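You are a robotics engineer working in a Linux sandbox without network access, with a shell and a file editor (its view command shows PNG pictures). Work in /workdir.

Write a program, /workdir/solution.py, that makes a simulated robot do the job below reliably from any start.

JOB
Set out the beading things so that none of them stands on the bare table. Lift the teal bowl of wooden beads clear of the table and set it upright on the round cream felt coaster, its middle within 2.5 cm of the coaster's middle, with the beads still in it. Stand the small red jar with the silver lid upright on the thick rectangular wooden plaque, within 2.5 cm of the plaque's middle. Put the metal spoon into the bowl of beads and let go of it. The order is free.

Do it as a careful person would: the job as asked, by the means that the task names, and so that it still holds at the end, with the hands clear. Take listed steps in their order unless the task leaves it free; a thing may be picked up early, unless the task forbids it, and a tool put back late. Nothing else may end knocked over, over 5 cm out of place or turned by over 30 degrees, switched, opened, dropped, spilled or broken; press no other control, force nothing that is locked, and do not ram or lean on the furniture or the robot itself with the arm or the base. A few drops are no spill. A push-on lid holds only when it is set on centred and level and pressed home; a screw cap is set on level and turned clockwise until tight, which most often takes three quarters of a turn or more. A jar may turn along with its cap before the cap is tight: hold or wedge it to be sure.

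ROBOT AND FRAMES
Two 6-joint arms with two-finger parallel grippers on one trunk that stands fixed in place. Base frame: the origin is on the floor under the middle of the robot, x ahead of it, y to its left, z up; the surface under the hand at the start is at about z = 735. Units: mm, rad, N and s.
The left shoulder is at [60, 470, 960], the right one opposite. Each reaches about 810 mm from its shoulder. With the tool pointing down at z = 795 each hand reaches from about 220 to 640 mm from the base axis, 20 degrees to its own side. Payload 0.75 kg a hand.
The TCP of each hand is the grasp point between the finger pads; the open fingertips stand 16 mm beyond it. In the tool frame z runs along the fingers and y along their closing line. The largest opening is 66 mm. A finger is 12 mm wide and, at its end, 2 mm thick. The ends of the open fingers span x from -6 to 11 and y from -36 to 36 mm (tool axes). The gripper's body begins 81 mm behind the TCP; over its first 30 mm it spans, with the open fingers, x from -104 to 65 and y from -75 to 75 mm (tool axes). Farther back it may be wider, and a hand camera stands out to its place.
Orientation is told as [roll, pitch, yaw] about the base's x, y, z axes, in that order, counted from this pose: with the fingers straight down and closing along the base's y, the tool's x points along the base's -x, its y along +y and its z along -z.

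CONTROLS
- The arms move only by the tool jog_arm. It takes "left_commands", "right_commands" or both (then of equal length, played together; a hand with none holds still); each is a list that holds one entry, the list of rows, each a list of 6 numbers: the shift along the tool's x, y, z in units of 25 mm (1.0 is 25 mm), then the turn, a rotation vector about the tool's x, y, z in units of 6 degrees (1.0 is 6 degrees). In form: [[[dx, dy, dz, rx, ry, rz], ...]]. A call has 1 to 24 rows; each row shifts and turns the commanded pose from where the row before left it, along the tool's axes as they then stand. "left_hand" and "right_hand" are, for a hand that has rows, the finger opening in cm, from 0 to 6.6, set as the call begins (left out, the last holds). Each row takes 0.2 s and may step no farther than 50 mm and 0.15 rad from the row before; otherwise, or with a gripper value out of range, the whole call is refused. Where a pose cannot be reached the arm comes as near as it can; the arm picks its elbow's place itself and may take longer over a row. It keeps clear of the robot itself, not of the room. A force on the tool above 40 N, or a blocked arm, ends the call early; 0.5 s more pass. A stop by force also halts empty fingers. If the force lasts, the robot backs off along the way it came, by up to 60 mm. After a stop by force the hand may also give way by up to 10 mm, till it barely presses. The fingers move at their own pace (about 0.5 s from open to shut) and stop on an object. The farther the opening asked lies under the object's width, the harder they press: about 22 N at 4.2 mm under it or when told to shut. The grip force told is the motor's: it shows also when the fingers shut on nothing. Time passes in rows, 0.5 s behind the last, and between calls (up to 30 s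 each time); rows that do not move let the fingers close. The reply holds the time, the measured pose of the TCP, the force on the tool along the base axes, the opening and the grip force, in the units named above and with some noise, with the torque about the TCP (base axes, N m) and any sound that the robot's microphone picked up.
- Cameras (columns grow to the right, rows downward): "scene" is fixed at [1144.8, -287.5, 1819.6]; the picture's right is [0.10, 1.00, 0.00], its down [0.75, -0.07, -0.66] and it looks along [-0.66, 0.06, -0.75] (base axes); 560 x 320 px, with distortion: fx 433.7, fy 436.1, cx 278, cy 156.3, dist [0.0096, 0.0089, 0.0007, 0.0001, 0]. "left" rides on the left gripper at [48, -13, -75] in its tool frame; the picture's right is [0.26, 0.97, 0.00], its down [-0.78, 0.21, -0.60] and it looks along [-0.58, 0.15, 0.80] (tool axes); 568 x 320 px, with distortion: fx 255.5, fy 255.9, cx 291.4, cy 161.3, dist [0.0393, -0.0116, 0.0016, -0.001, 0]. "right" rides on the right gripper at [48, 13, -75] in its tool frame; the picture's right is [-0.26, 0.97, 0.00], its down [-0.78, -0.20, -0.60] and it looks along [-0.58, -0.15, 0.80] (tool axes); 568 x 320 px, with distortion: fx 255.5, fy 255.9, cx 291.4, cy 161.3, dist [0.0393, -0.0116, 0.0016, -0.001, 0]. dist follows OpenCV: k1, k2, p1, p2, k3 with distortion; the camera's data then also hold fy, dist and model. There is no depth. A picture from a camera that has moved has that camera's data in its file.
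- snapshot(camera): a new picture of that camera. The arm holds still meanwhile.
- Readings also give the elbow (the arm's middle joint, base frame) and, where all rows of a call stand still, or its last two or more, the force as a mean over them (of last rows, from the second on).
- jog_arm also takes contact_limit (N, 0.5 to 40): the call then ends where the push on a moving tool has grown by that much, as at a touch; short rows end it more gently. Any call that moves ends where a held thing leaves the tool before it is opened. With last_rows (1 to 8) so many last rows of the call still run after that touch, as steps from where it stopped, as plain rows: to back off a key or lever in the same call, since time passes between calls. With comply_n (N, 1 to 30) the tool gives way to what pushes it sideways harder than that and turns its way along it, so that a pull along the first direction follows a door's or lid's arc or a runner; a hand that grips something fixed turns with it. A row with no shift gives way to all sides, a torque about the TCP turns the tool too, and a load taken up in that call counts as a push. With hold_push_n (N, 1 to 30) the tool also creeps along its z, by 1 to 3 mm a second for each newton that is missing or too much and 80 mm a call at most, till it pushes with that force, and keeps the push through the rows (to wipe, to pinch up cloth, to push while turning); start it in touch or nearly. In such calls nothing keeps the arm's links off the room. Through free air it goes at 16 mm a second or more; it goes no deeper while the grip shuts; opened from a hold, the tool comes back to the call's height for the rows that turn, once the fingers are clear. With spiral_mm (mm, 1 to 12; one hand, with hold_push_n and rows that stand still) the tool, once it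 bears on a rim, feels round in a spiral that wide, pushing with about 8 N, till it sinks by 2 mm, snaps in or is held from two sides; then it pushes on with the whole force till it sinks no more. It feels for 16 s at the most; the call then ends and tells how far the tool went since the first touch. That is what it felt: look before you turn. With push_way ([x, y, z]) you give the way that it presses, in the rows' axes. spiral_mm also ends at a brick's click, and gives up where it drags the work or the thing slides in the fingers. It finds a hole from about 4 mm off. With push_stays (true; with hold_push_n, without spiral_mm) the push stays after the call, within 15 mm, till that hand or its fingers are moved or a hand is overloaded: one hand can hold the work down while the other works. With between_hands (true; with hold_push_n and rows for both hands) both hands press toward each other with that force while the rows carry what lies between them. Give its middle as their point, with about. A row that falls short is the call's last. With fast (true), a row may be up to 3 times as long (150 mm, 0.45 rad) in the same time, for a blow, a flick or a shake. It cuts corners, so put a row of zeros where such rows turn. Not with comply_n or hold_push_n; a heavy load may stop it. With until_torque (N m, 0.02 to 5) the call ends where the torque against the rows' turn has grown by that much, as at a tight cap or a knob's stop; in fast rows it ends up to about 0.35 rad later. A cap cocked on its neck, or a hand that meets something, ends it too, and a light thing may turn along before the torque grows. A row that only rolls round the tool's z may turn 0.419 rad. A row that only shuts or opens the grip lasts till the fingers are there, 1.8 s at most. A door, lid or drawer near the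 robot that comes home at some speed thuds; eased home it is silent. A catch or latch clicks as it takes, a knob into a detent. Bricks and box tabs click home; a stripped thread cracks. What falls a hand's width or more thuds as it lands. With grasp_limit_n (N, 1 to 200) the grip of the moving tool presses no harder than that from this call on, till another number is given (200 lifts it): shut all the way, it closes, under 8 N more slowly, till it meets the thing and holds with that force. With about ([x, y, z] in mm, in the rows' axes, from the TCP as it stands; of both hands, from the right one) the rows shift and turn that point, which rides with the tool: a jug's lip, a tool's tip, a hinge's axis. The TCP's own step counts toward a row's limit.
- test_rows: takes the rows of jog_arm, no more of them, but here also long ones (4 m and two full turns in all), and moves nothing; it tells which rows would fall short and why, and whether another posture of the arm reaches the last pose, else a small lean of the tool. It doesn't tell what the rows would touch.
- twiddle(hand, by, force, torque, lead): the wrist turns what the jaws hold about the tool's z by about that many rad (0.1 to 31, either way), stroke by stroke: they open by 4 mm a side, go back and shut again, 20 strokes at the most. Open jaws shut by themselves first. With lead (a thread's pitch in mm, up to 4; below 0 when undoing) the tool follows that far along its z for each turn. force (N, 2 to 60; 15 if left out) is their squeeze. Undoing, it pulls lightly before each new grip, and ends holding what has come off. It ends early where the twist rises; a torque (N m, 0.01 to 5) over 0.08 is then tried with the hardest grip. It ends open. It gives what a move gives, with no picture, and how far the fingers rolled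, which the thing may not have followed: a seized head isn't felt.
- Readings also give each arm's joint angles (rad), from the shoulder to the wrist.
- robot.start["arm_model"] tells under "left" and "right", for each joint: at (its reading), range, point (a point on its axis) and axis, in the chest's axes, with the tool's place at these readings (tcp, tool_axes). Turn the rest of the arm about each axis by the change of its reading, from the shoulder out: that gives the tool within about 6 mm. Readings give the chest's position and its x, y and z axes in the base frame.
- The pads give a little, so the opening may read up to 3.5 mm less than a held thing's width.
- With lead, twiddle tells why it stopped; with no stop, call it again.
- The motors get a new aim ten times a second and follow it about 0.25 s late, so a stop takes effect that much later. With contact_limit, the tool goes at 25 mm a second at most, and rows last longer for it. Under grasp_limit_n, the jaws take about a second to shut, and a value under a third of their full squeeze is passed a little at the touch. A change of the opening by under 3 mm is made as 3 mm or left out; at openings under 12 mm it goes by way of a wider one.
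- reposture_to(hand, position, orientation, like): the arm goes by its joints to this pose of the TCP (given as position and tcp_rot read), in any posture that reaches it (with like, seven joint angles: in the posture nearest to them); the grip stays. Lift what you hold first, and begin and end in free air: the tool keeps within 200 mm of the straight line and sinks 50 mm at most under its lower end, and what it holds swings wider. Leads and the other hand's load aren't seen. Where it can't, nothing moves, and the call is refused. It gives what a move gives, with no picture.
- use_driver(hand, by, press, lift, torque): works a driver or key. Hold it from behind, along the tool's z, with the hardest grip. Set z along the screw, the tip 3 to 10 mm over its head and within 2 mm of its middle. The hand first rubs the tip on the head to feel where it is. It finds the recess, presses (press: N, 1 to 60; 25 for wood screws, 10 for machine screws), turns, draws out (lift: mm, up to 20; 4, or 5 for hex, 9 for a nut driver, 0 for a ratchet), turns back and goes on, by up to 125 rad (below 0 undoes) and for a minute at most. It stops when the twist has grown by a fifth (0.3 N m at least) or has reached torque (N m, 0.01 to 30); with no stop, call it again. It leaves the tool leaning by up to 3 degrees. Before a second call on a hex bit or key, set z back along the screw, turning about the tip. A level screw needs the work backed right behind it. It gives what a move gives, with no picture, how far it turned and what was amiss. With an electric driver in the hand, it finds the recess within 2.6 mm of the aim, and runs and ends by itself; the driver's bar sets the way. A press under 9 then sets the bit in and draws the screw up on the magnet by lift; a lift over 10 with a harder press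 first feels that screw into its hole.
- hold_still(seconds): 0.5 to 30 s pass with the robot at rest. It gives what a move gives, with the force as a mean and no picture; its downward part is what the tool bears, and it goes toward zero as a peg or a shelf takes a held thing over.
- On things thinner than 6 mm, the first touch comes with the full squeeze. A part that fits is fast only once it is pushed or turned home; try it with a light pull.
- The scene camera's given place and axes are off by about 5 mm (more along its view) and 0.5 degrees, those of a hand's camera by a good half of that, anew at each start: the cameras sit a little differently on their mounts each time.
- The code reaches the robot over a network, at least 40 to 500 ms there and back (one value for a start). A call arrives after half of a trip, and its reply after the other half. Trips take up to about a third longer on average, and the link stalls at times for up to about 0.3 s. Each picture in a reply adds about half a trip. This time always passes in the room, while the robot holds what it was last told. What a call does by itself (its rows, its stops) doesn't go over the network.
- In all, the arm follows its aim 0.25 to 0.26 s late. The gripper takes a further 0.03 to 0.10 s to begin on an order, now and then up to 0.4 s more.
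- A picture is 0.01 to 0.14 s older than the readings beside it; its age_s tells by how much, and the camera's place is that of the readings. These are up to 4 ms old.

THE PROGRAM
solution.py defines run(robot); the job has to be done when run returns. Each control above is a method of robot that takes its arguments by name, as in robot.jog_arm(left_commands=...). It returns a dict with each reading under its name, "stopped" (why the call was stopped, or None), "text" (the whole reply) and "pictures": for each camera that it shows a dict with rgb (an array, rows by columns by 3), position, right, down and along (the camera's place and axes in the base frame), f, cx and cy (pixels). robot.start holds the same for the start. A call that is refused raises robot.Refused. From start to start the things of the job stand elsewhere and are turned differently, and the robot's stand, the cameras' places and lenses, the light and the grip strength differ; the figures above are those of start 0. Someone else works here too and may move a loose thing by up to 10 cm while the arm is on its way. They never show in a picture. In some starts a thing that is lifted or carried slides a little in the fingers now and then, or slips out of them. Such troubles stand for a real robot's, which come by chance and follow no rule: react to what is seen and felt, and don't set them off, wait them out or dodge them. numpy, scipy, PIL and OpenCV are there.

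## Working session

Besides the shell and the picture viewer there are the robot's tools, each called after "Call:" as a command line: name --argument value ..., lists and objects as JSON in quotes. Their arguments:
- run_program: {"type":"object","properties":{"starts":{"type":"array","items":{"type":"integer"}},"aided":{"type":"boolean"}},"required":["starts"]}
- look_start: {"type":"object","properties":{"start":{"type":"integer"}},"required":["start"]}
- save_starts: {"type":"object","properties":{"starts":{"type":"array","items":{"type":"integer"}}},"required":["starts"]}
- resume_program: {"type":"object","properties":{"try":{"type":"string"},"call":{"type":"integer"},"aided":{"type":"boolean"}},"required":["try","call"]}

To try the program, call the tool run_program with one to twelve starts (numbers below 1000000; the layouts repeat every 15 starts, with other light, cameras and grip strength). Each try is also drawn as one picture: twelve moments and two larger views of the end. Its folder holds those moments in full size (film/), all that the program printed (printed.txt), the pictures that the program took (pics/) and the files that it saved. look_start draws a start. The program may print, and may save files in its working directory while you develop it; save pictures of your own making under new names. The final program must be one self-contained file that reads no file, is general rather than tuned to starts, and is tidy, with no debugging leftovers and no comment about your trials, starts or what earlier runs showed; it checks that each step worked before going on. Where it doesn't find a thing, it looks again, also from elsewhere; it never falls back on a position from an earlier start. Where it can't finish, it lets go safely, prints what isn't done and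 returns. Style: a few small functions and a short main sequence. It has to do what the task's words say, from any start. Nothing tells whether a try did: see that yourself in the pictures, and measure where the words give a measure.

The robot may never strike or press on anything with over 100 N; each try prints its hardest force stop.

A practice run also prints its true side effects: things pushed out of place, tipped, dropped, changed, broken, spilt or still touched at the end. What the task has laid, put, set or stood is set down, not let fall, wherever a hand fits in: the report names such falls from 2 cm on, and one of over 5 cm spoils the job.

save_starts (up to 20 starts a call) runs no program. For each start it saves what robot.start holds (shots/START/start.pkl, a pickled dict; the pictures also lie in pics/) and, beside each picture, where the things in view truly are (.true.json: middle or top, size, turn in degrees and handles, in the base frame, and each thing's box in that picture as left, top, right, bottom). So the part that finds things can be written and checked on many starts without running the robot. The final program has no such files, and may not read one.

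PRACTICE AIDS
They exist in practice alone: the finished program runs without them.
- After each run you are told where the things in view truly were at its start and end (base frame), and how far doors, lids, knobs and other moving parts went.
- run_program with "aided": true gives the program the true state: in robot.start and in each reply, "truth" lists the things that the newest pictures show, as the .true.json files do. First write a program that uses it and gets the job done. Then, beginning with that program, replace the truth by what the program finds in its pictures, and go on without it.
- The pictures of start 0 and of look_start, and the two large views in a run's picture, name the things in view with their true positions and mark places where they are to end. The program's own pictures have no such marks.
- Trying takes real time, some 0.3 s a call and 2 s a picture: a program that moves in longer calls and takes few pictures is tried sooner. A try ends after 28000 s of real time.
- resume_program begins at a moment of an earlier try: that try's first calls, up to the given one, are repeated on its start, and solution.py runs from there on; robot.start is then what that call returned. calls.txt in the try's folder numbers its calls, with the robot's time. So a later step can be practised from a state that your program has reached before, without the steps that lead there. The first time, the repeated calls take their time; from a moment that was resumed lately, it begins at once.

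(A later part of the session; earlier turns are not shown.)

View /workdir/tmp/m.png

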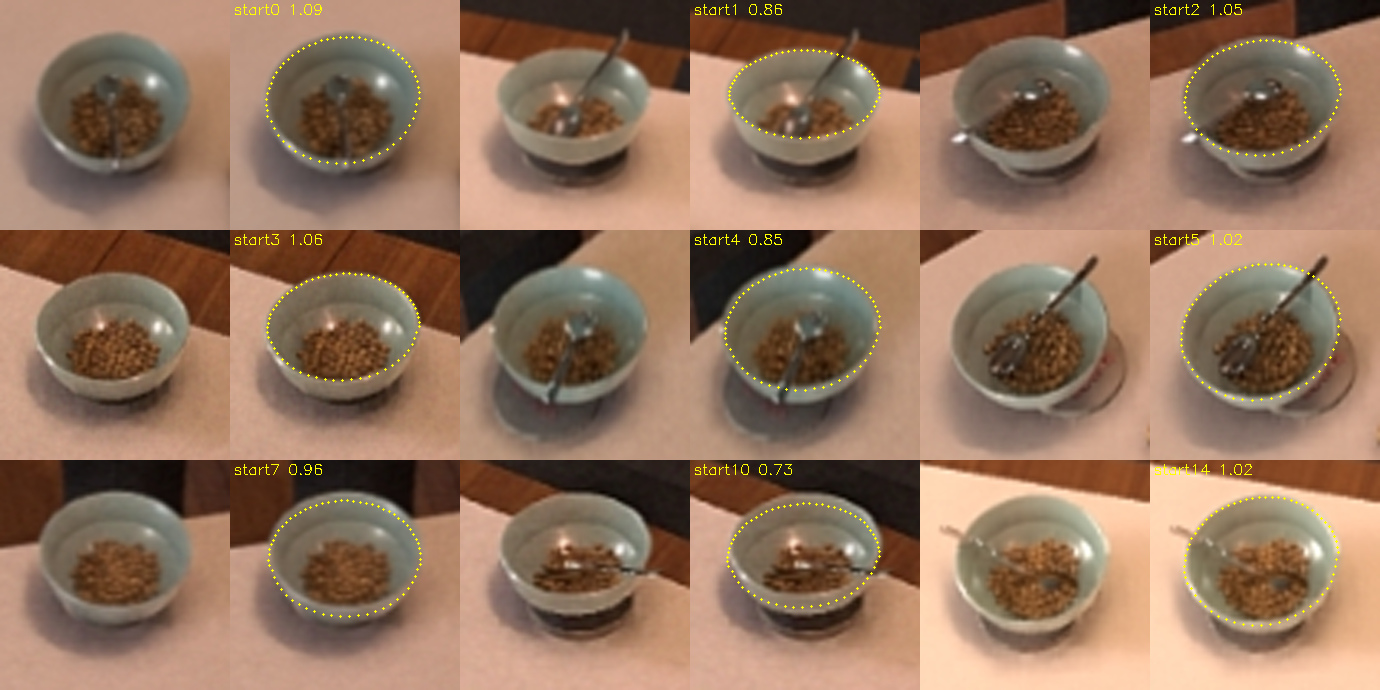

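```bash
cd /workdir; wc -l dev/*.py; cat dev/p0_head.py dev/p1_vision.py
```

```text
    7 dev/build.py
   27 dev/p0_head.py
  202 dev/p1_vision.py
  196 dev/p2_plan.py
  295 dev/p3_job.py
   64 dev/p9_dev.py
  791 total
"""Set out the beading things: jar on the plaque, bowl on the coaster, spoon in the bowl.

Units are mm and rad, in the base frame.
A hand pose is (x, y, z, roll, pitch, yaw): straight down, then pitched, rolled and yawed.
A thing's place is (x, y, z, yaw) of the middle of its foot.
"""
from collections import namedtuple
from contextlib import suppress

import cv2
import numpy as np
from scipy.spatial.transform import Rotation

TABLE = 735.0
SHOULDER = {"left": np.array([60.0, 470.0, 960.0]), "right": np.array([60.0, -470.0, 960.0])}
rad = np.radians


def wrap(angle):
    return (angle + np.pi) % (2 * np.pi) - np.pi


def apart(a, b):
    """Level distance between two places or poses."""
    return float(np.hypot(a[0] - b[0], a[1] - b[1]))


# ---------------------------------------------------------------- seeing

def ring(radius, z, count=24, start=0.0, end=360.0):
    angles = rad(start + (end - start) * (np.arange(count) + 0.5) / count)
    return np.c_[radius * np.cos(angles), radius * np.sin(angles), np.full(count, z)]


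def disc(radius, z):
    return np.vstack([ring(radius, z, 12), ring(0.6 * radius, z, 8), ring(0.2 * radius, z, 3)])


def line(a, b, count=8):
    return np.linspace(a, b, count)


def frame(x, y, z):
    corners = [(x, y, z), (-x, y, z), (-x, -y, z), (x, -y, z), (x, y, z)]
    return [line(a, b, 10)[1:-1] for a, b in zip(corners, corners[1:])]


def mirrored(points):
    return [points, points * [1, -1, 1]]


# A thing's look in its own axes. period: the turn that brings it back to itself (0: round, x toward the camera);
# mark: a cue that shows near its middle, and the height of that; outlines with their weight;
# patches: (cue, points, weight); least: the score that counts as seen.
Look = namedtuple("Look", "period mark outlines weight patches least")
STEM = line((18, 0, 8), (-66, 0, 6), 16)
ROUND_SPOON = np.vstack([*mirrored(STEM + [0, 13, 0]), ring(1, 1, 10, -130, 130) * [34, 23, 8] + [46, 0, 0],
                         line((-78, 0, 5), (-90, 0, 5), 5)])
LOOKS = {
    "bowl": Look(0, ("wood", 22), [ring(69, 56, 40, 80, 280), ring(67, 56, 24, -80, 80)], 0.8,
                 [("wood", disc(24, 22), 0.3), ("wood", ring(58, 50), -0.3), ("teal", ring(62, 53), 0.3),
                  ("teal", ring(78, 56, 16, 90, 270), -0.2)], 0.6),
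    "coaster": Look(0, ("pink", 12), [ring(50, 12, 40)], 0.8,
                    [("pink", disc(22, 12), 0.5), ("pink", ring(44, 12), -0.5), ("thin", ring(42, 12), -0.3),
                     ("plain", ring(44, 12), 0.1)], 0.5),
    "jar": Look(0, ("red", 45), [ring(26, 66, 32), ring(26, 55, 8, -70, 70), ring(24.5, 0, 8, -70, 70),
                                 *mirrored(line((0, 25, 4), (0, 25, 30), 4))], 0.9,
                [("red", np.vstack([ring(24, z, 7, -65, 65) for z in (8, 25, 42, 49)]), 0.4),
                 ("red", disc(18, 66), -0.15), ("red", ring(38, 0, 9, -70, 70), -0.3),
                 ("plain", ring(38, 0, 9, -70, 70), 0.1)], 0.5),
    "plaque": Look(np.pi, ("tan", 16), frame(59, 41.5, 16), 0.8,
                   [("tan", np.vstack([disc(20, 16), *frame(50, 33, 16)]), 0.4),
                    ("wood", np.vstack(frame(76, 58, 8)), -0.3), ("plain", np.vstack(frame(76, 58, 8)), 0.2)], 0.5),
    "spoon": Look(2 * np.pi, ("thin", 8), [ring(1, 1, 20, -150, 150) * [24, 14, 10] + [46, 0, 0],
                                           *mirrored(line((18, 2.2, 8), (-66, 4.2, 6), 16))], 0.6,
                  [("thin", STEM, 0.4), ("metal", disc(1, 1) * [20, 11, 7] + [46, 0, 0], 0.4),
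                   ("thin", ROUND_SPOON, -0.8), ("plain", ROUND_SPOON, 0.3)], 0.5),
    "handle": Look(2 * np.pi, ("teal", 50), mirrored(line((-45, 3, 52), (-88, 4.2, 68), 12)), 0.6,
                   [("thin", line((-45, 0, 52), (-88, 0, 68), 12), 0.5),
                    ("thin", np.vstack(mirrored(line((-45, 14, 52), (-88, 14, 68), 12))), -0.5)], 0.4),
    "bare table": Look(0, None, [ring(60, 0)], 0.0, [("plain", disc(100, 0), 1), ("thin", disc(100, 0), -1)], 0.75),
    "caddy": Look(0, ("dark", 60), [ring(156, 157, 48, 70, 290)], 0.8,
                  [("dark", ring(155, 157, 48, 70, 290), 0.4), ("dark", ring(170, 157, 40, 70, 290), -0.4),
                   ("thin", ring(144, 157, 40, 70, 290), 0.2), ("thin", ring(173, 157, 40, 70, 290), -0.2),
                   ("dark", np.vstack([disc(100, 130), disc(110, 30)]), 0.2),
                   ("dark", ring(190, 10, 12, -70, 70), -0.2)], 0.6),
}


def ramp(values, low, high):
    return np.clip((values - low) / (high - low), 0, 1)


def blur(image, sigma):
    return cv2.GaussianBlur(image, (0, 0), sigma)


def square(size):
    return np.ones((int(size) | 1,) * 2, np.uint8)


class View:
    """One picture, turned into maps of colour cues (relative to the table's colour) and of edge directions."""

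    def __init__(self, picture, fingertips=None):
        self.camera, self.fingertips = picture, fingertips
        self.pixel = (picture["position"][2] - TABLE) / picture["f"] * 1.25
        logs = np.log(blur(picture["rgb"].astype(np.float32), 0.7) + 8)
        light = logs.mean(2)
        r, g, b = np.moveaxis(logs - np.median(logs[light > np.percentile(light, 75)], 0), 2, 0)
        red, blue, light = r - g, b - g, (r + g + b) / 3
        hidden = self.big_dark_things(light < -1.35)
        shade = cv2.morphologyEx(light, cv2.MORPH_BLACKHAT, square(36 / self.pixel))
        fine = square(max(5, 14 / self.pixel))
        thin = cv2.morphologyEx(light, cv2.MORPH_CLOSE, fine) - cv2.morphologyEx(light, cv2.MORPH_OPEN, fine)
        cues = {
            "wood": ramp(-blue, 0.1, 0.24) * ramp(red, 0.0, 0.1) * ramp(red, 0.5, 0.38),
            "tan": ramp(red - blue, 0.05, 0.4) * ramp(-blue, 0.02, 0.1) * ramp(light, -1.1, -0.8),
            "teal": ramp(-red, 0.0, 0.12),
            "red": ramp(red, 0.06, 0.3) * ramp(blue, -0.28, -0.16) * ramp(light, -0.1, -0.4),
            "pink": ramp(red, 0.1, 0.22) * ramp(abs(blue), 0.25, 0.15) * ramp(light, -0.9, -0.6),
            "plain": ramp(abs(red), 0.25, 0.15) * ramp(abs(blue), 0.3, 0.2) * ramp(light, -1.1, -0.8),
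            "metal": ramp(shade, 0.15, 0.6) * ramp(np.hypot(red, blue), 0.45, 0.3),
            "thin": ramp(thin, 0.06, 0.35),
        }
        self.cues = {name: blur((cue * ~hidden).astype(np.float32), 0.6) for name, cue in cues.items()}
        self.cues["dark"] = blur(ramp(-light, 0.4, 1.0), 0.6)
        dx, dy = (cv2.Sobel(logs, -1, *order, scale=1 / 8) for order in ((1, 0), (0, 1)))
        xx, yy, xy = ((a * b).mean(2) for a, b in ((dx, dx), (dy, dy), (dx, dy)))
        self.edges = blur(np.dstack([yy - xx, -2 * xy]) * (~hidden / (xx + yy + 0.025 ** 2))[..., None], 1.0)

    @staticmethod
    def big_dark_things(dark):
        """The robot's own parts and the caddy, which hide what lies behind them."""
        solid = cv2.morphologyEx(dark.astype(np.uint8), cv2.MORPH_OPEN, square(5))
        _, labels, stats, _ = cv2.connectedComponentsWithStats(solid)
        big = (stats[:, cv2.CC_STAT_AREA] > 2000)[labels] & (solid > 0)
        return cv2.dilate(big.astype(np.uint8), square(7)) > 0

    def blank(self, place, cylinders):
        """Wipes out what a thing covers, so that nothing else is found there."""
        cover = np.zeros(self.edges.shape[:2], np.uint8)
        for radius, height in cylinders:
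            points = self.project(np.vstack([ring(radius + 5, 0), ring(radius + 5, height)]) + place[:3])
            cv2.fillConvexPoly(cover, cv2.convexHull(points.astype(np.int32)), 1)
        for image in (self.edges, *self.cues.values()):
            image[cover > 0] = 0

    def project(self, points):
        camera = self.camera
        x, y, z = np.moveaxis((points - camera["position"]) @ np.array(
            [camera["right"], camera["down"], camera["along"]]).T, -1, 0)
        x, y = (np.clip(v / np.maximum(z, 1), -1.6, 1.6) for v in (x, y))
        k1, k2, p1, p2, k3 = camera.get("dist", (0,) * 5)
        r = x * x + y * y
        gain = 1 + r * (k1 + r * (k2 + r * k3))
        u = camera["cx"] + camera["f"] * (x * gain + 2 * p1 * x * y + p2 * (r + 2 * x * x))
        v = camera["cy"] + camera.get("fy", camera["f"]) * (y * gain + p1 * (r + 2 * y * y) + 2 * p2 * x * y)
        return np.stack([u, v], -1).astype(np.float32)

    def pixels(self, look, points, fits):
        """Where the points show for each fit (x, y, z, yaw, and the hand's unknown lean about x and y)."""
        toward = self.camera["position"][:2] - fits[:, :2]
        yaw = fits[:, 3:4] if look.period else np.arctan2(toward[:, 1:], toward[:, :1])
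        x, y, z = points.T
        world = fits[:, None, :3] + np.stack([x * np.cos(yaw) - y * np.sin(yaw), x * np.sin(yaw) + y * np.cos(yaw),
                                              z + 0 * yaw], -1)
        if self.fingertips is not None:
            world += np.cross((fits[:, [4, 5, 5]] * [1, 1, 0])[:, None], world - self.fingertips)
        return self.project(world)

    def match(self, look, fits):
        """How well the picture shows the look at each fit."""
        def sample(image, pixels):
            return cv2.remap(image, pixels, None, cv2.INTER_LINEAR)

        along = []
        for outline in look.outlines:
            pixels = self.pixels(look, outline, fits)
            du, dv = np.moveaxis(np.gradient(pixels, axis=1), -1, 0)
            way = np.stack([du * du - dv * dv, 2 * du * dv], -1) / (du * du + dv * dv + 1e-6)[..., None]
            along.append((sample(self.edges, pixels) * way).sum(-1))
        score = look.weight * np.hstack(along).mean(1)
        for cue, points, weight in look.patches:
            score += weight * sample(self.cues[cue], self.pixels(look, points, fits)).mean(1)
        return score

    def find(self, look, spots, z, yaws=None):
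        """The best place of the look at or near the spots (x, y), and its score."""
        cue, height = look.mark
        marks = cv2.dilate(self.cues[cue], square(24 / self.pixel))
        marked = [cv2.remap(marks, self.project(np.c_[part, np.full(len(part), z + height)][None]), None,
                            cv2.INTER_LINEAR)[0] > 0.2 for part in np.array_split(spots, len(spots) // 9000 + 1)]
        spots = spots[np.concatenate(marked)]
        fits = np.c_[spots, np.full(len(spots), z), np.zeros((len(spots), 3))]
        if yaws is None:
            yaws = np.arange(0, look.period, rad(9)) if look.period else [0.0]
        fits = np.vstack([fits + [0, 0, 0, yaw, 0, 0] for yaw in yaws])
        if not len(fits):
            return None, 0.0
        scores = np.concatenate([self.match(look, part) for part in np.array_split(fits, len(fits) // 4000 + 1)])
        found = []
        for _ in range(4):
            best = fits[scores.argmax()]
            found.append(self.refine(look, best))
            scores[(np.hypot(*(fits - best)[:, :2].T) < 12) & (abs(wrap(fits[:, 3] - best[3])) < 1)] = -9
        return max(found, key=lambda result: result[1])

    def refine(self, look, fit):
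        """Shrinking random search round a fit. A hand camera's height and lean are only roughly known."""
        doubt = np.array([4.0, 0.05, 0.05]) * (self.fingertips is not None)
        spread = np.array([4, 4, doubt[0], 0.07, *doubt[1:] * 0.6])
        random, prior = np.random.default_rng(0), fit[[2, 4, 5]]
        for _ in range(14):
            fits = fit + spread * random.normal(size=(200, 6))
            scores = self.match(look, fits) - 0.012 * (((fits[:, [2, 4, 5]] - prior) / (doubt + 1e-9)) ** 2).sum(1)
            elite = fits[np.argsort(-scores)[:12]]
            fit, spread = elite.mean(0), 0.5 * spread + 0.6 * elite.std(0)
        return fit[:4], float(scores.max())


def grid(centre, half_x, half_y, step):
    x, y = np.meshgrid(np.arange(-half_x, half_x + 1, step), np.arange(-half_y, half_y + 1, step))
    return np.c_[x.ravel(), y.ravel()] + centre[:2]


WORKTOP = grid(np.array([480.0, 0.0]), 260, 560, 4)
```

```bash
cd /workdir; cat dev/p2_plan.py
```

```text
# ---------------------------------------------------------------- planning

# Upright cylinders (radius, height) that enclose each thing. "handle" is the spoon's end on the bowl's rim.
BULK = {
    "jar": [(27, 66)], "bowl": [(70, 56)], "coaster": [(50, 12)], "plaque": [(72, 16)], "spoon": [(70, 14)],
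    "handle": [(28, 82)], "caddy": [(160, 162), (145, 225), (50, 385)],
}
# Balls (x, y, z, radius) that enclose the hand, in tool axes.
FINGERS = [(0, s * y, z, r) for s in (-1, 1) for y, z, r in ((30, -5, 10), (40, -35, 17), (50, -65, 22))]
BODY = ([(x, y, -101, 22) for x in (-15, 15) for y in (-55, 0, 55)]
        + [(48, 0, -90, 27), (-50, 0, -105, 32), (-80, 0, -110, 32), (0, 0, -150, 42), (0, 0, -200, 48)])


def tool_axes(poses):
    angles = np.asarray(poses, float)[..., [5, 3, 4]]
    turn = Rotation.from_euler("ZXY", angles.reshape(-1, 3)).as_matrix()
    return turn.reshape(angles.shape[:-1] + (3, 3)) * [-1, 1, -1]


def shifted(poses, shift):
    return poses + np.concatenate([shift, np.zeros_like(shift)], -1)


def raised(poses, height):
    return shifted(poses, np.array([0.0, 0.0, height]))


def backed(poses, distance):
    """The poses drawn back along the fingers."""
    return shifted(poses, -distance * tool_axes(poses)[..., 2])


def viewpoint(poses, place, distance):
    """The poses drawn back, and aside so that the hand's camera has the thing at the place well in view."""
    axes = tool_axes(poses)
    offset = np.einsum("...ij,...i->...j", axes, place[:3] + [0, 0, 20] - poses[..., :3])
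    aside = np.clip(offset[..., :1] + 0.55 * (offset[..., 2:] + distance) - 7, 0, 0.55 * distance)
    return shifted(backed(poses, distance), aside * axes[..., 0] * [1, 1, 0])


# How each thing is handled. grips: hand poses in the thing's own axes, each with a handicap;
# rest: its (x, y, z, tip) on its base; balls: its bulk in its own axes; opening and held: finger widths.
Handling = namedtuple("Handling", "base grips rest balls opening held")
HANDLING = {
    "jar": Handling(
        "plaque",
        [(backed(np.array([0, 0, 55, 0, p, 0]), -15), (p + 0.2) ** 2 * 8) for p in rad([0, -10, -17, -24, -31])],
        (0, 0, 16, 0), [(0, 0, 22, 30), (0, 0, 45, 30)], 66, (42, 56)),
    "bowl": Handling(
        "coaster",
        [((0, -s * 64, 43, s * rad(16), p, 0), p ** 2 * 12) for s in (-1, 1) for p in rad([-24, -12, 0, 12, 24])],
        (0, 0, 12, 0), [(42 * np.cos(a), 42 * np.sin(a), 32, 32) for a in rad(np.arange(0, 360, 45))], 50, (1.5, 9)),
    "spoon": Handling(
        "bowl",
        [(backed(np.array([x, 0, 0, r, p, y]), 16), r ** 2 * 25 + p ** 2 * 4 + abs(x + 18) / 25 + y / 6)
         for x in (-30, -18, -6, 6) for r in rad(np.arange(-32, 33, 8))
         for p in rad(np.arange(-45, 46, 9)) for y in (0, np.pi)],
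        (-25, 0, 38, rad(22)), [(x, 0, 10, 14) for x in (-58, -20, 20, 56)], 30, (0.8, 12)),
}
YAWS = rad(np.arange(0, 360, 15))
INFEASIBLE = 1000.0
CARRY, HOVER = 54.0, 38.0  # heights of a load over the table and over its goal
NEAR, CLEAR, FAR = 55.0, 85.0, 110.0  # how far the hand stands back to look
Plan = namedtuple("Plan", "cost name side grip pick_yaw put_yaw spot")


def holding(place, yaws, grips, rest=(0, 0, 0, 0)):
    """Hand poses [yaw, grip] that hold a thing at a place, or at its rest on a base at that place."""
    grips = np.array(grips, float).reshape(-1, 6)
    turn = Rotation.from_euler("z", np.reshape(yaws, (-1, 1))).as_matrix()
    tip = Rotation.from_euler("y", rest[3]).as_matrix()
    points = place[:3] + np.einsum("nij,gj->ngi", turn, grips[:, :3] @ tip.T + rest[:3])
    axes = (turn @ tip)[:, None] @ tool_axes(grips) * [-1, 1, -1]
    angles = Rotation.from_matrix(axes.reshape(-1, 3, 3)).as_euler("ZXY")[:, [1, 2, 0]]
    return np.concatenate([points, angles.reshape(points.shape)], -1)


def posture(side, poses, axes):
    """Elbow, wrist and the slack to each of the arm's limits (below zero: beyond it)."""
    fingers = axes[..., 2]
    wrist = poses[..., :3] - 200 * fingers
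    arm = wrist - SHOULDER[side]
    out, rise = np.hypot(arm[..., 0], arm[..., 1]), arm[..., 2]
    span = np.hypot(out, rise)
    slope = np.arctan2(rise, out) + np.arccos(np.clip((306 ** 2 + span ** 2 - 300 ** 2) / (612 * span), -1, 1))
    elbow = SHOULDER[side] + 306 * np.dstack([np.cos(slope) * arm[..., 0] / out, np.cos(slope) * arm[..., 1] / out,
                                              np.sin(slope)]).reshape(wrist.shape)
    forearm = (wrist - elbow) / np.linalg.norm(wrist - elbow, axis=-1, keepdims=True)
    hinge = np.cross(forearm, fingers)
    level = (hinge[..., 1] * arm[..., 0] - hinge[..., 0] * arm[..., 1]) / out
    bend = np.arctan2(level, (forearm * fingers).sum(-1))
    spin = np.arctan2((hinge * axes[..., 0]).sum(-1), (hinge * axes[..., 1]).sum(-1))
    reach = np.where(rise < 46, 302 + np.sqrt(np.maximum(300 ** 2 - (rise - 46) ** 2, 0)),
                     np.sqrt(np.maximum(604 ** 2 - rise ** 2, 0)))
    slack = [(reach - out - 8) / 16, (out - 150) / 25, (bend - 0.25) / 0.12, (2.1 - bend) / 0.1,
             np.minimum((2.9 - abs(spin)) / 0.12, 4.5 - abs(spin))]
    return elbow, wrist, slack


def clearance(centres, radii, places, floor=False):
    """Least gap between balls [..., ball] and the things, the robot's platform and maybe the table."""
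    x, y, z = np.moveaxis(centres, -1, 0)
    gaps = [np.hypot(np.maximum(x - 160, 0), np.maximum(z - 833, 0))]
    if floor:
        gaps.append(z - TABLE)
    for name, place in places.items():
        off = np.hypot(x - place[0], y - place[1])
        gaps += [np.hypot(np.maximum(off - r, 0), np.maximum(z - place[2] - h, 0)) for r, h in BULK[name]]
    return (np.min(gaps, axis=0) - radii).min(-1)


def strain(side, poses, places, touched=(), load=()):
    """Cost of each pose: it grows near the arm's limits and near things that are not to be touched."""
    axes = tool_axes(poses)
    elbow, wrist, slack = posture(side, poses, axes)
    others = {name: place for name, place in places.items() if name not in touched}
    for balls, things, floor in ((FINGERS + list(load), others, False), (BODY, places, True)):
        balls = np.array(balls, float)
        centres = poses[..., None, :3] + np.einsum("...ij,bj->...bi", axes, balls[:, :3])
        slack.append((clearance(centres, balls[:, 3], things, floor) - 4) / 14)
    slack.append((clearance(np.linspace(elbow, wrist, 5, axis=-2), 45, places) - 4) / 20)
    slack = np.array(slack)
    return (5 * np.exp(-np.maximum(slack, 0)) + (slack < 0) * INFEASIBLE * (1 - slack)).sum(0)


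def load_balls(name, grip):
    """The held thing's bulk in tool axes."""
    grip = np.array(grip, float)
    return [(*(tool_axes(grip).T @ (ball[:3] - grip[:3])), ball[3]) for ball in HANDLING[name].balls]


def without(places, *names):
    return {name: place for name, place in places.items() if name not in names}


def pick_costs(side, name, grips, places):
    """The yaws at which the thing can be taken, and the cost [yaw, grip] of that."""
    yaws = places[name][3:] if name == "spoon" else YAWS
    poses = holding(places[name], yaws, grips)
    stages = np.array([poses, raised(poses, CARRY), *(viewpoint(poses, places[name], d) for d in (NEAR, FAR))])
    return yaws, strain(side, stages, places, touched=(name, "coaster", "plaque")).max(0)


def put_costs(side, name, grips, places, spot=None):
    """The cost [yaw, grip] of setting the thing on its base, or at a spot on the table."""
    base = HANDLING[name].base
    place, rest = (places[base], HANDLING[name].rest) if spot is None else (spot, (0, 0, 0, 0))
    poses = holding(place, YAWS, grips, rest)
    stages = np.array([poses, raised(poses, HOVER), *(viewpoint(poses, place, d) for d in (NEAR, CLEAR))])
    return strain(side, stages, without(places, name, "handle"), touched=(base,) * (spot is None)).max(0)


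def choose(name, places, spots=(None,)):
    """The cheapest way to bring the thing to its base, or else to one of the spots."""
    grips, handicaps = (np.array(column) for column in zip(*HANDLING[name].grips))
    plans = []
    for side in SHOULDER:
        yaws, picks = pick_costs(side, name, grips, places)
        fit = np.argsort(picks.min(0) + handicaps)[:120 // len(spots) + 8]
        for spot in spots:
            puts = put_costs(side, name, grips[fit], places, spot)
            costs = (picks.min(0) + handicaps)[fit] + puts.min(0)
            best = costs.argmin()
            further = 0 if spot is None else apart(spot, places[HANDLING[name].base]) / 30
            plans.append(Plan(costs[best] + further, name, side, grips[fit[best]], yaws[picks[:, fit[best]].argmin()],
                              YAWS[puts[:, best].argmin()], spot))
    return min(plans, key=lambda plan: plan.cost)


def polar(side, pose):
    """A pose as seen from the shoulder: bearing, distance, height, two leans and the twist."""
    x, y = pose[:2] - SHOULDER[side][:2]
    bearing = np.arctan2(y, x)
    turn = Rotation.from_euler("ZXY", [pose[5] - bearing, pose[3], pose[4]])
    return np.r_[bearing, np.hypot(x, y), pose[2], turn.as_euler("XYZ")]


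def between(side, start, goal, count, detour=(0, 0, 0)):
    """Poses from start to goal that swing round the shoulder, with a detour in bearing, distance and height."""
    share = np.linspace(0, 1, count + 1)[:, None]
    path = (1 - share) * polar(side, start) + share * polar(side, goal)
    bearing, distance, z = (path[:, :3] + np.minimum(1, 4 * np.minimum(share, 1 - share)) * detour).T
    yaw, roll, pitch = Rotation.from_euler("XYZ", path[:, 3:]).as_euler("ZXY").T
    x, y = SHOULDER[side][:2]
    return np.c_[x + distance * np.cos(bearing), y + distance * np.sin(bearing), z, roll, pitch, yaw + bearing]


def route(side, start, goal, places, load=()):
    """The easiest free path. A load is kept low, so that it cannot fall far."""
    detours = np.array([(swing, out, up) for swing in (0, -0.25, 0.25) for out in (0, -50, 50, -100, 100, -160)
                        for up in (0, 20, 45, 90, 140)])
    paths = np.array([between(side, start, goal, 16, detour) for detour in detours])
    costs = strain(side, paths[:, 1:-1], places, load=load)
    return paths[(costs.max(1) + costs.mean(1) + abs(detours) @ [6, 0.015, 0.15 if load else 0.01]).argmin()]
```

```bash
cd /workdir; cat dev/p3_job.py; cat dev/p9_dev.py; cat dev/build.py
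```

```text
# ---------------------------------------------------------------- acting

class Trouble(Exception):
    """A step did not go as planned: look again and start it anew."""


class Arm:
    def __init__(self, robot, side):
        self.robot, self.side, self.reading = robot, side, robot.start
        self.home = np.r_[330.0, SHOULDER[side][1] * 0.95, 1070, 0, rad(-25), 0]

    @property
    def pose(self):
        yaw, roll, pitch = Rotation.from_euler("xyz", self.reading[self.side + "_tcp_rot"]).as_euler("ZXY")
        return np.r_[self.reading[self.side + "_position"], roll, pitch, yaw]

    def holds(self, name):
        low, high = HANDLING[name].held
        return low < self.reading[self.side + "_grip_width"] < high and self.reading[self.side + "_grip_force"] > 8

    def jog(self, rows, **options):
        try:
            self.reading = self.robot.jog_arm(**{self.side + "_commands": [rows.tolist()]}, **options)
        except self.robot.Refused as refusal:
            raise Trouble(refusal)
        if self.reading["stopped"]:
            raise Trouble(self.reading["stopped"])

    def grip(self, opening):
        self.jog(np.zeros((4, 6)), **{self.side + "_hand": opening / 10})

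    def follow(self, path, pace=20):
        """Runs through the poses, at up to pace mm a row."""
        poses = [self.pose]
        for goal in path:
            change = abs(polar(self.side, goal) - polar(self.side, poses[-1]))
            count = max(np.linalg.norm((goal - poses[-1])[:3]) / pace, (change[0] + change[3:].sum()) / 0.13)
            poses.extend(between(self.side, poses[-1], goal, int(count) + 1)[1:])
        axes = tool_axes(poses)
        inward = axes[:-1].transpose(0, 2, 1)
        rows = np.hstack([np.einsum("nij,nj->ni", inward, np.diff(poses, axis=0)[:, :3]) / 25,
                          Rotation.from_matrix(inward @ axes[1:]).as_rotvec() / rad(6)])
        for part in np.array_split(rows, (len(rows) + 23) // 24):
            self.jog(part)

    def move(self, goal, within=3.0):
        """Goes to a near pose, and makes up for what the joints' friction swallows."""
        for _ in range(4):
            if np.linalg.norm((goal - self.pose)[:3]) < within:
                return
            self.follow([goal], 12)
        if np.linalg.norm((goal - self.pose)[:3]) > within + 8:
            raise Trouble("the hand did not arrive")

    def travel(self, goal, places, load=(), within=10.0):
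        if np.linalg.norm((goal - self.pose)[:3]) > within:
            self.follow(route(self.side, self.pose, goal, places, load)[1:], 20 if load else 35)
            self.move(goal, within)

    def step_down(self, goal):
        pose = self.pose
        error = np.r_[(goal - pose)[:2], 0, wrap(goal - pose)[3:]]
        self.follow([raised(pose + 0.4 * error, -3)])

    def lower(self, goal, beyond):
        """Steps down over the goal till something bears the hand, or it is that far beyond the goal."""
        heights = [self.pose[2]]
        while heights[-1] > goal[2] - beyond:
            self.step_down(goal)
            heights.append(self.pose[2])
            steps = 2 if heights[-1] < goal[2] + 8 else 3
            slack_taken_up = heights[0] - heights[-1] > 4 or len(heights) > 9
            if slack_taken_up and len(heights) > steps and heights[-1 - steps] - heights[-1] < steps:
                break
        log("lower", np.round(np.array(heights) - goal[2], 1))  # DEV

    def view(self):
        picture = self.robot.snapshot(camera=self.side)["pictures"][self.side]
        return View(picture, backed(self.pose, -16)[:3])

    def sight(self, name, place, reach):
        """The thing's place as the hand's camera shows it, within reach of where it is expected."""
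        look = LOOKS[name]
        yaws = place[3] + rad(np.arange(-15, 16, 5)) if look.period else None
        found, score = self.view().find(look, grid(place, reach, reach, 3), place[2], yaws)
        log("sight", name, found, round(score, 2))  # DEV
        if score < 0.8 * look.least:
            raise Trouble(f"the {name} is not where it should be")
        return np.r_[found[:2], place[2], found[3] if look.period else place[3]]


class Room:
    """Where the things are, as far as the cameras have shown."""

    def __init__(self, robot):
        self.robot, self.places, self.scores, self.scene = robot, {}, {}, None
        self.arms = {side: Arm(robot, side) for side in SHOULDER}

    def missing(self):
        return [name for name in THINGS if name not in self.places and not (name == "spoon" and "handle" in self.places)]

    def search(self, view, name, spots):
        """The best place of a thing in a view, on the table or on its base, and its score."""
        for other, place in without(self.places, name, "handle").items():
            if {name, other} not in ({"jar", "plaque"}, {"bowl", "coaster"}):
                spots = spots[np.hypot(*(spots - place[:2]).T) > BULK[other][0][0] - 5]
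        place, score = view.find(LOOKS[name], spots, TABLE)
        base = self.places.get(HANDLING[name].base) if name in ("jar", "bowl") else None
        if place is not None and base is not None and apart(place, base) < 55:
            place, score = view.find(LOOKS[name], grid(place, 24, 24, 4), TABLE + HANDLING[name].rest[2])
        log("search", name, place, round(score, 2))  # DEV
        return place, score

    def note(self, view, names):
        """Finds the things in a view. A known one counts as moved only where it shows clearly better elsewhere."""
        moved = False
        for name in names:
            known, least = self.places.get(name), LOOKS[name].least
            if known is not None:
                stay = view.match(LOOKS[name], np.r_[known, 0, 0][None])[0]
                least = max(least, stay + 0.15, 0.75 * self.scores.get(name, 0))
            place, score = self.search(view, name, WORKTOP if known is None else grid(known, 128, 128, 4))
            if score > least:
                self.places[name] = place
                self.scores.setdefault(name, score)
                moved |= known is not None and apart(place, known) > 12
            if name == "caddy" and name in self.places:
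                view.blank(self.places[name], BULK[name])
        return moved

    def glance(self, *names):
        """Takes a scene picture. True if one of the things has moved."""
        self.scene = View(self.robot.snapshot(camera="scene")["pictures"]["scene"])
        if "caddy" in self.places:
            self.scene.blank(self.places["caddy"], BULK["caddy"])
        return self.note(self.scene, names)

    def park(self):
        for arm in self.arms.values():
            if arm.pose[2] < TABLE + 85:
                arm.move(backed(arm.pose, CLEAR), within=20)
            arm.travel(arm.home, self.places, within=25)

    def survey(self):
        """With the hands out of the way, looks for all things: by the scene camera, then by those of the hands."""
        self.park()
        self.glance(*(name for name in THINGS[1:] if name in self.places))
        self.note(self.scene, self.missing())
        for side, turn in (("left", 0), ("right", 0), ("left", -0.7), ("right", 0.7)):
            if self.missing():
                arm = self.arms[side]
                arm.follow([arm.home + [0, 0, 0, 0, 0, turn]])
                self.note(arm.view(), self.missing())

    def free_spots(self, name):
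        """Places on the bare table, well away from the other things."""
        spots = grid(np.array([450.0, 0.0]), 150, 400, 50)
        spots = np.c_[spots, np.full(len(spots), TABLE), np.zeros((len(spots), 3))]
        bare = self.scene.match(LOOKS["bare table"], spots) > LOOKS["bare table"].least
        return spots[bare & (clearance(spots[:, None, :3], 85, without(self.places, name)) > 0), :4]

    def undone(self):
        places = self.places
        return [name for name, handling in HANDLING.items() if not (
            "handle" in places if name == "spoon" else
            name in places and handling.base in places and apart(places[name], places[handling.base]) < 16)]


THINGS = ["caddy", "plaque", "jar", "bowl", "coaster", "spoon"]


def goal_of(plan, places):
    """The place on which the thing is to be set, and the hand's pose that does so."""
    handling = HANDLING[plan.name]
    place, rest = (places[handling.base], handling.rest) if plan.spot is None else (plan.spot, (0, 0, 0, 0))
    return place, holding(place, plan.put_yaw, plan.grip, rest)[0, 0]


def measure_base(room, arm, plan):
    """Looks at the base from close by. Returns how far the hand's view of it differs from the room's."""
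    place, pose = goal_of(plan, room.places)
    arm.travel(viewpoint(pose, place, NEAR), room.places)
    return (arm.sight(HANDLING[plan.name].base, place, 48) - place) * [1, 1, 0, 0]


def take(room, arm, plan, shift):
    """Closes in on the thing under the hand's camera and grips it. Returns the hand's pose."""
    name, place = plan.name, room.places[plan.name] + shift

    def pose():
        return holding(place, place[3] if name == "spoon" else plan.pick_yaw, plan.grip)[0, 0]

    arm.travel(viewpoint(pose(), place, FAR), room.places)
    if room.glance(HANDLING[name].base, name):
        raise Trouble("something has been moved")
    place = arm.sight(name, place, 48)
    arm.move(viewpoint(pose(), place, NEAR + 5 * (name == "jar")), within=5)
    place = arm.sight(name, place, 18)
    arm.grip(HANDLING[name].opening)
    if name == "spoon":
        arm.follow([raised(pose(), 24)], 8)
        arm.lower(pose(), 12)
        arm.grip(14)
        arm.step_down(arm.pose)
    else:
        arm.move(pose())
    log("grasp", name, pose(), arm.pose - pose())  # DEV
    arm.grip(0)
    return pose()


def deliver(room, arm, plan, shift):
    """Lifts the gripped thing, carries it over its goal and sets it down."""
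    name = plan.name

    def check_grip():
        if not arm.holds(name):
            raise Trouble(f"the {name} is not in the fingers")

    check_grip()
    arm.move(raised(arm.pose, CARRY), within=6)
    for _ in range(3):
        check_grip()
        pose = shifted(goal_of(plan, room.places)[1], shift[:3])
        arm.travel(raised(pose, HOVER), without(room.places, name, "handle"), load_balls(name, plan.grip), within=5)
        if not room.glance(HANDLING[name].base):
            break
    check_grip()
    arm.lower(pose, 3 if name == "spoon" and plan.spot is None else 12)
    log("put", name, pose, arm.pose - pose)  # DEV


def put_back(room, arm, plan, pose):
    """After a mishap, sets what the hand still holds down where it was taken, or else where it is."""
    with suppress(Trouble):
        arm.travel(raised(pose, HOVER), without(room.places, plan.name, "handle"), load_balls(plan.name, plan.grip))
    with suppress(Trouble):
        arm.lower(np.r_[arm.pose[:2], pose[2], arm.pose[3:]], 12)


def let_go(arm, name, place):
    for _ in range(3):
        with suppress(Trouble):
            arm.grip(HANDLING[name].opening)
            arm.move(viewpoint(arm.pose, place, CLEAR), within=15)
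            arm.grip(66)
            return


def transfer(room, name):
    """Brings a thing to its base, or to a handier spot if one grip cannot do that, and looks where it came to rest."""
    if {name, HANDLING[name].base} - set(room.places):
        raise Trouble(f"the {name} or the {HANDLING[name].base} is not to be seen")
    plan = choose(name, room.places)
    if plan.cost > INFEASIBLE:
        plan = choose(name, room.places, room.free_spots(name))
    log("plan", plan.name, plan.side, round(plan.cost, 1), plan.grip[:3], np.degrees([*plan.grip[3:], plan.pick_yaw, plan.put_yaw]), plan.spot)  # DEV
    if plan.cost > INFEASIBLE:
        raise Trouble(f"the {name} is out of reach")
    arm = room.arms[plan.side]
    arm.grip(66)
    shift = measure_base(room, arm, plan) if plan.spot is None else np.zeros(4)
    pose = take(room, arm, plan, shift)
    try:
        deliver(room, arm, plan, shift)
    except Trouble:
        if arm.holds(name):
            put_back(room, arm, plan, pose)
        raise
    finally:
        room.places.pop(name)
        let_go(arm, name, np.r_[arm.pose[:2], TABLE])
    if plan.spot is None:
        rest = np.r_[room.places[HANDLING[name].base][:3] + shift[:3], plan.put_yaw]
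        if name == "spoon":
            room.places["handle"] = arm.sight("handle", rest, 12) - shift
        else:
            room.places[name] = arm.sight(name, rest + [0, 0, HANDLING[name].rest[2], 0], 36) - shift


def run(robot):
    room = Room(robot)
    room.note(View(robot.start["pictures"]["scene"]), ["caddy"])
    room.park()  # DEV
    room.arms["left"].view()  # DEV
    room.arms["right"].view()  # DEV
    for _ in range(12):
        try:
            room.survey()
            if not room.undone():
                break
            transfer(room, room.undone()[0])
        except Trouble as trouble:
            print("Trying again:", trouble)
    print("Not done:", room.undone())


# ---- development hooks
import json, time as _time
_LOG, _TRUTH, _PICS = [], {}, []
_NM = {'wood bead bowl': 'bowl', 'bead jar': 'jar', 'wool coaster': 'coaster', 'wooden plaque': 'plaque', 'bead spoon': 'spoon', 'turning tool caddy basket': 'caddy'}
np.set_printoptions(precision=2, suppress=True, linewidth=250)


def log(*words):
    extra = ''
    if words[0] in ('sight', 'search') and words[2] is not None and words[1] in _TRUTH:
        t = _TRUTH[words[1]]
        extra = f" err {np.round(words[2][:2] - t['centre'][:2], 1)} z {words[2][2] - t.get('foot_top_z', [735])[0]:.1f} tyaw {t.get('yaw')}"
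    print(*words, extra)


class _Proxy:
    def __init__(self, robot):
        self._robot, self.start, self.Refused, self.n, self.last = robot, robot.start, robot.Refused, 0, robot.start
        self._see(robot.start)

    def _see(self, reply):
        for t in reply.get('truth') or []:
            if t['name'] in _NM:
                n = _NM[t['name']]
                old = _TRUTH.get(n)
                _TRUTH[n] = t
        return reply

    def snapshot(self, camera):
        self.n += 1
        reply = self._see(self._robot.snapshot(camera=camera))
        _PICS.append(dict(n=self.n, camera=camera, truth=dict(_TRUTH), seen=[_NM[t['name']] for t in reply.get('truth') or [] if t['name'] in _NM],
                          reading={k: v for k, v in self.last.items() if k.endswith(('position', 'tcp_rot', 'width', 'grip_force'))}))
        print(f"#{self.n} snap {camera}", {k: (*[int(x) for x in v['centre']], v.get('tilt')) for k, v in _TRUTH.items() if k != 'caddy'} if camera == 'scene' else '')
        return reply

    def jog_arm(self, **kw):
        self.n += 1
        reply = self.last = self._see(self._robot.jog_arm(**kw))
        s = 'left' if 'left_commands' in kw else 'right'
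        held = ''
        if reply[s + '_grip_force'] > 8:
            p = np.array(reply[s + '_position'])
            near = min((k for k in ('jar', 'bowl', 'spoon') if k in _TRUTH), key=lambda k: np.linalg.norm(_TRUTH[k]['centre'] - p), default=None)
            if near:
                R = Rotation.from_euler('xyz', reply[s + '_tcp_rot']).as_matrix() * [-1, 1, -1]
                held = f"HELD {near} {np.round(R.T @ (_TRUTH[near]['centre'] - p))} tilt {_TRUTH[near].get('tilt')}"
        sound = [f'{k}={v}' for k, v in reply.items() if 'sound' in k or 'hear' in k]
        print(f"  #{self.n} {s[0]} t{reply['clock']} n{len(kw[s + '_commands'][0])}", reply[s + '_position'], np.degrees(reply[s + '_tcp_rot']).round().astype(int),
              'F', reply[s + '_wrist_force'], 'w', reply[s + '_grip_width'], reply[s + '_grip_force'], held, *sound, 'STOP ' + reply['stopped'] if reply['stopped'] else '')
        return reply


_run = run


def run(robot):
    try:
        _run(_Proxy(robot))
    finally:
        json.dump(_PICS, open('pics.json', 'w'), default=lambda o: np.asarray(o).tolist())
    print('\n' * 1500)
import sys
final = len(sys.argv) > 1
s = ''.join(open(f'/workdir/dev/{p}.py').read() for p in ('p0_head', 'p1_vision', 'p2_plan', 'p3_job'))
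if final: s = ''.join(l for l in s.splitlines(True) if not l.rstrip().endswith('# DEV'))
else: s += open('/workdir/dev/p9_dev.py').read()
open('/workdir/solution.py', 'w').write(s)
print(len(s.splitlines()), 'lines')
```

```bash
cd /workdir; ls; cat tmp/lg.py; python tmp/lg.py 011_start10 | cut -c1-220 | head -120
```

```text
dev
pics
runs
shots
solution.py
start0
tmp
import sys,re,glob
# usage: lg.py RUN [from to]  : condensed; with range: full lines
d=glob.glob(f'/workdir/runs/{sys.argv[1]}*')[0]; L=[l.rstrip() for l in open(d+'/printed.txt') if l.strip()]
n=0
for l in L:
    m=re.match(r'\s*#(\d+)',l)
    if m: n=int(m.group(1))
    l=re.sub(r'np\.float64\(([-\d.]+?\.\d\d)\d*\)',r'\1',l); l=re.sub(r' +',' ',l).replace('[ ','[').replace(' ]',']').replace(', ',',')
    if len(sys.argv)>3:
        if int(sys.argv[2])<=n<=int(sys.argv[3]) and not l.startswith('search'): print(l[:200])
    elif not l.startswith((' #','#','search')) or 'STOP' in l or 'sound' in l: print(n,l[:200])
6 plan jar right 2.0 [6.1 0. 41.3] [0. -24. 0. 90. 30.] None
9 sight plaque [607.6 -155.6 734.42 2.85] 0.92 err [7.6 2.4] z -0.6 tyaw -15.0
13 sight jar [424.79 -224.46 734.73 0.03] 1.04 err [3.8 9.5] z -0.3 tyaw 51.0
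16 sight jar [423.46 -227.14 735.05 0.18] 1.05 err [2.5 6.9] z 0.0 tyaw 51.0
18 grasp jar [423.46 -221.04 776.3 0. -0.42 1.57] [0.34 -2.26 0.2 0. 0. -0.01]
39 lower [40.8 39.8 37.4 33.1 30.3 28.4 25.1 22.7 19.8 16.6 14.5 8.7 4.5 1.6 0.4 0.1]
39 put jar [612.88 -152.55 792.3 0. -0.42 0.52] [1.72 -0.65 0.1 -0. -0.01 -0.]
44 sight jar [610.38 -156.53 750.8 -0.13] 0.83 err [8.4 2.5] z -0.2 tyaw -6.0
46 plan bowl right 0.8 [0. -64. 43.] [16. 0. 0. 15. 30.] None
49 sight coaster [271.01 -244.71 737.47 -0.33] 0.75 err [4. -3.7] z 2.5 tyaw 57.0
52 sight bowl [348.57 25.94 734.55 -0.3] 0.8 err [3.6 -2.1] z -0.5 tyaw -178.0
54 sight bowl [353.34 29.7 734.54 0.08] 0.71 err [8.3 1.7] z -0.5 tyaw -178.0
56 grasp bowl [369.9 -32.12 778. 0.28 0. 0.26] [-1.3 -0.98 -0.3 -0. 0.01 -0.]
86  #86 r t124.2 n1 [306.9,-299.3,782.0] [16 -1 30] F [0.0,-1.3,7.4] w 6.7 21.1 HELD bowl [4. 60. 23.] tilt 8 STOP stopped in row 1 (right hand): the force on the tool passed its limit at 40 N (the readi
102 lower [32.3 28.9 26.7 24.2 22.5 20.9 18.5 15.4 9.9 7.4 6.5 5.3 3.5 1.7 0.5 0.9]
106 Trying again: stopped in row 1 (right hand): the force on the tool passed its limit at 40 N (the readings are from after the stop); the commanded pose is now the measured one
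108 plan bowl right 0.9 [0. -64. 43.] [16. 12. 0. 0. 15.] None
111 sight coaster [276.2 -240.43 735.19 -0.08] 0.68 err [8.2 -5.4] z 0.2 tyaw 56.0
114 sight bowl [358.59 18.82 734.61 -0.04] 0.87 err [4.6 -3.2] z -0.4 tyaw 175.0
116 sight bowl [359.24 19.73 735.12 -0.09] 0.63 err [5.2 -2.3] z 0.1 tyaw 175.0
119 grasp bowl [359.24 -44.27 778. 0.28 0.21 -0.] [1.16 2.47 1.1 0.01 -0. 0.01]
144 lower [39.7 38.9 38.6 37.8 34.7 31.7 28.5 26.1 23.5 20. 17.5 14.5 11.7 8.4 5.2 2.3 0. -2.7 -3.5 -4.6]
144 put bowl [292.76 -302.25 790. 0.28 0.21 0.26] [0.84 -0.75 -4.6 0.01 -0.01 0.01]
148 sight bowl [272.22 -241.16 746.27 -0.21] 0.7 err [9.2 3.8] z -0.7 tyaw -162.0
150 plan spoon right 12.9 [-37.26 5.8 13.02] [24. 27. 180. 105.56 270.] None
154 sight bowl [260.43 -236.1 745.15 0.03] 0.69 err [-2.6 8.9] z -1.8 tyaw -162.0
158 sight spoon [502.06 89.6 731.4 1.77] 1.3 err [5.1 -2.4] z -3.6 tyaw 103.0
161 sight spoon [502.14 89.1 730.81 1.77] 1.12 err [5.1 -2.9] z -4.2 tyaw 103.0
170 lower [24.3 21.4 17.8 14. 11.5 10.3 10.1 10.2]
172 grasp spoon [503.68 51.42 748.02 0.42 0.47 -1.38] [2.62 1.28 6.78 0.01 0.01 -0.]
199 lower [37.2 35.2 32.2 30. 28.2 26.3 23.2 19. 16. 13.5 11.2 10.1 8. 5.4 2.3 0.8 -0.8 -2.9 -4.9]
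199 put spoon [266.23 -181.43 811.03 0.39 0.05 1.74] [0.27 4.53 -4.93 -0.01 -0.02 -0.]
204 sight handle [264.89 -229.35 745.86 4.69] 0.98
207 Not done: []
```

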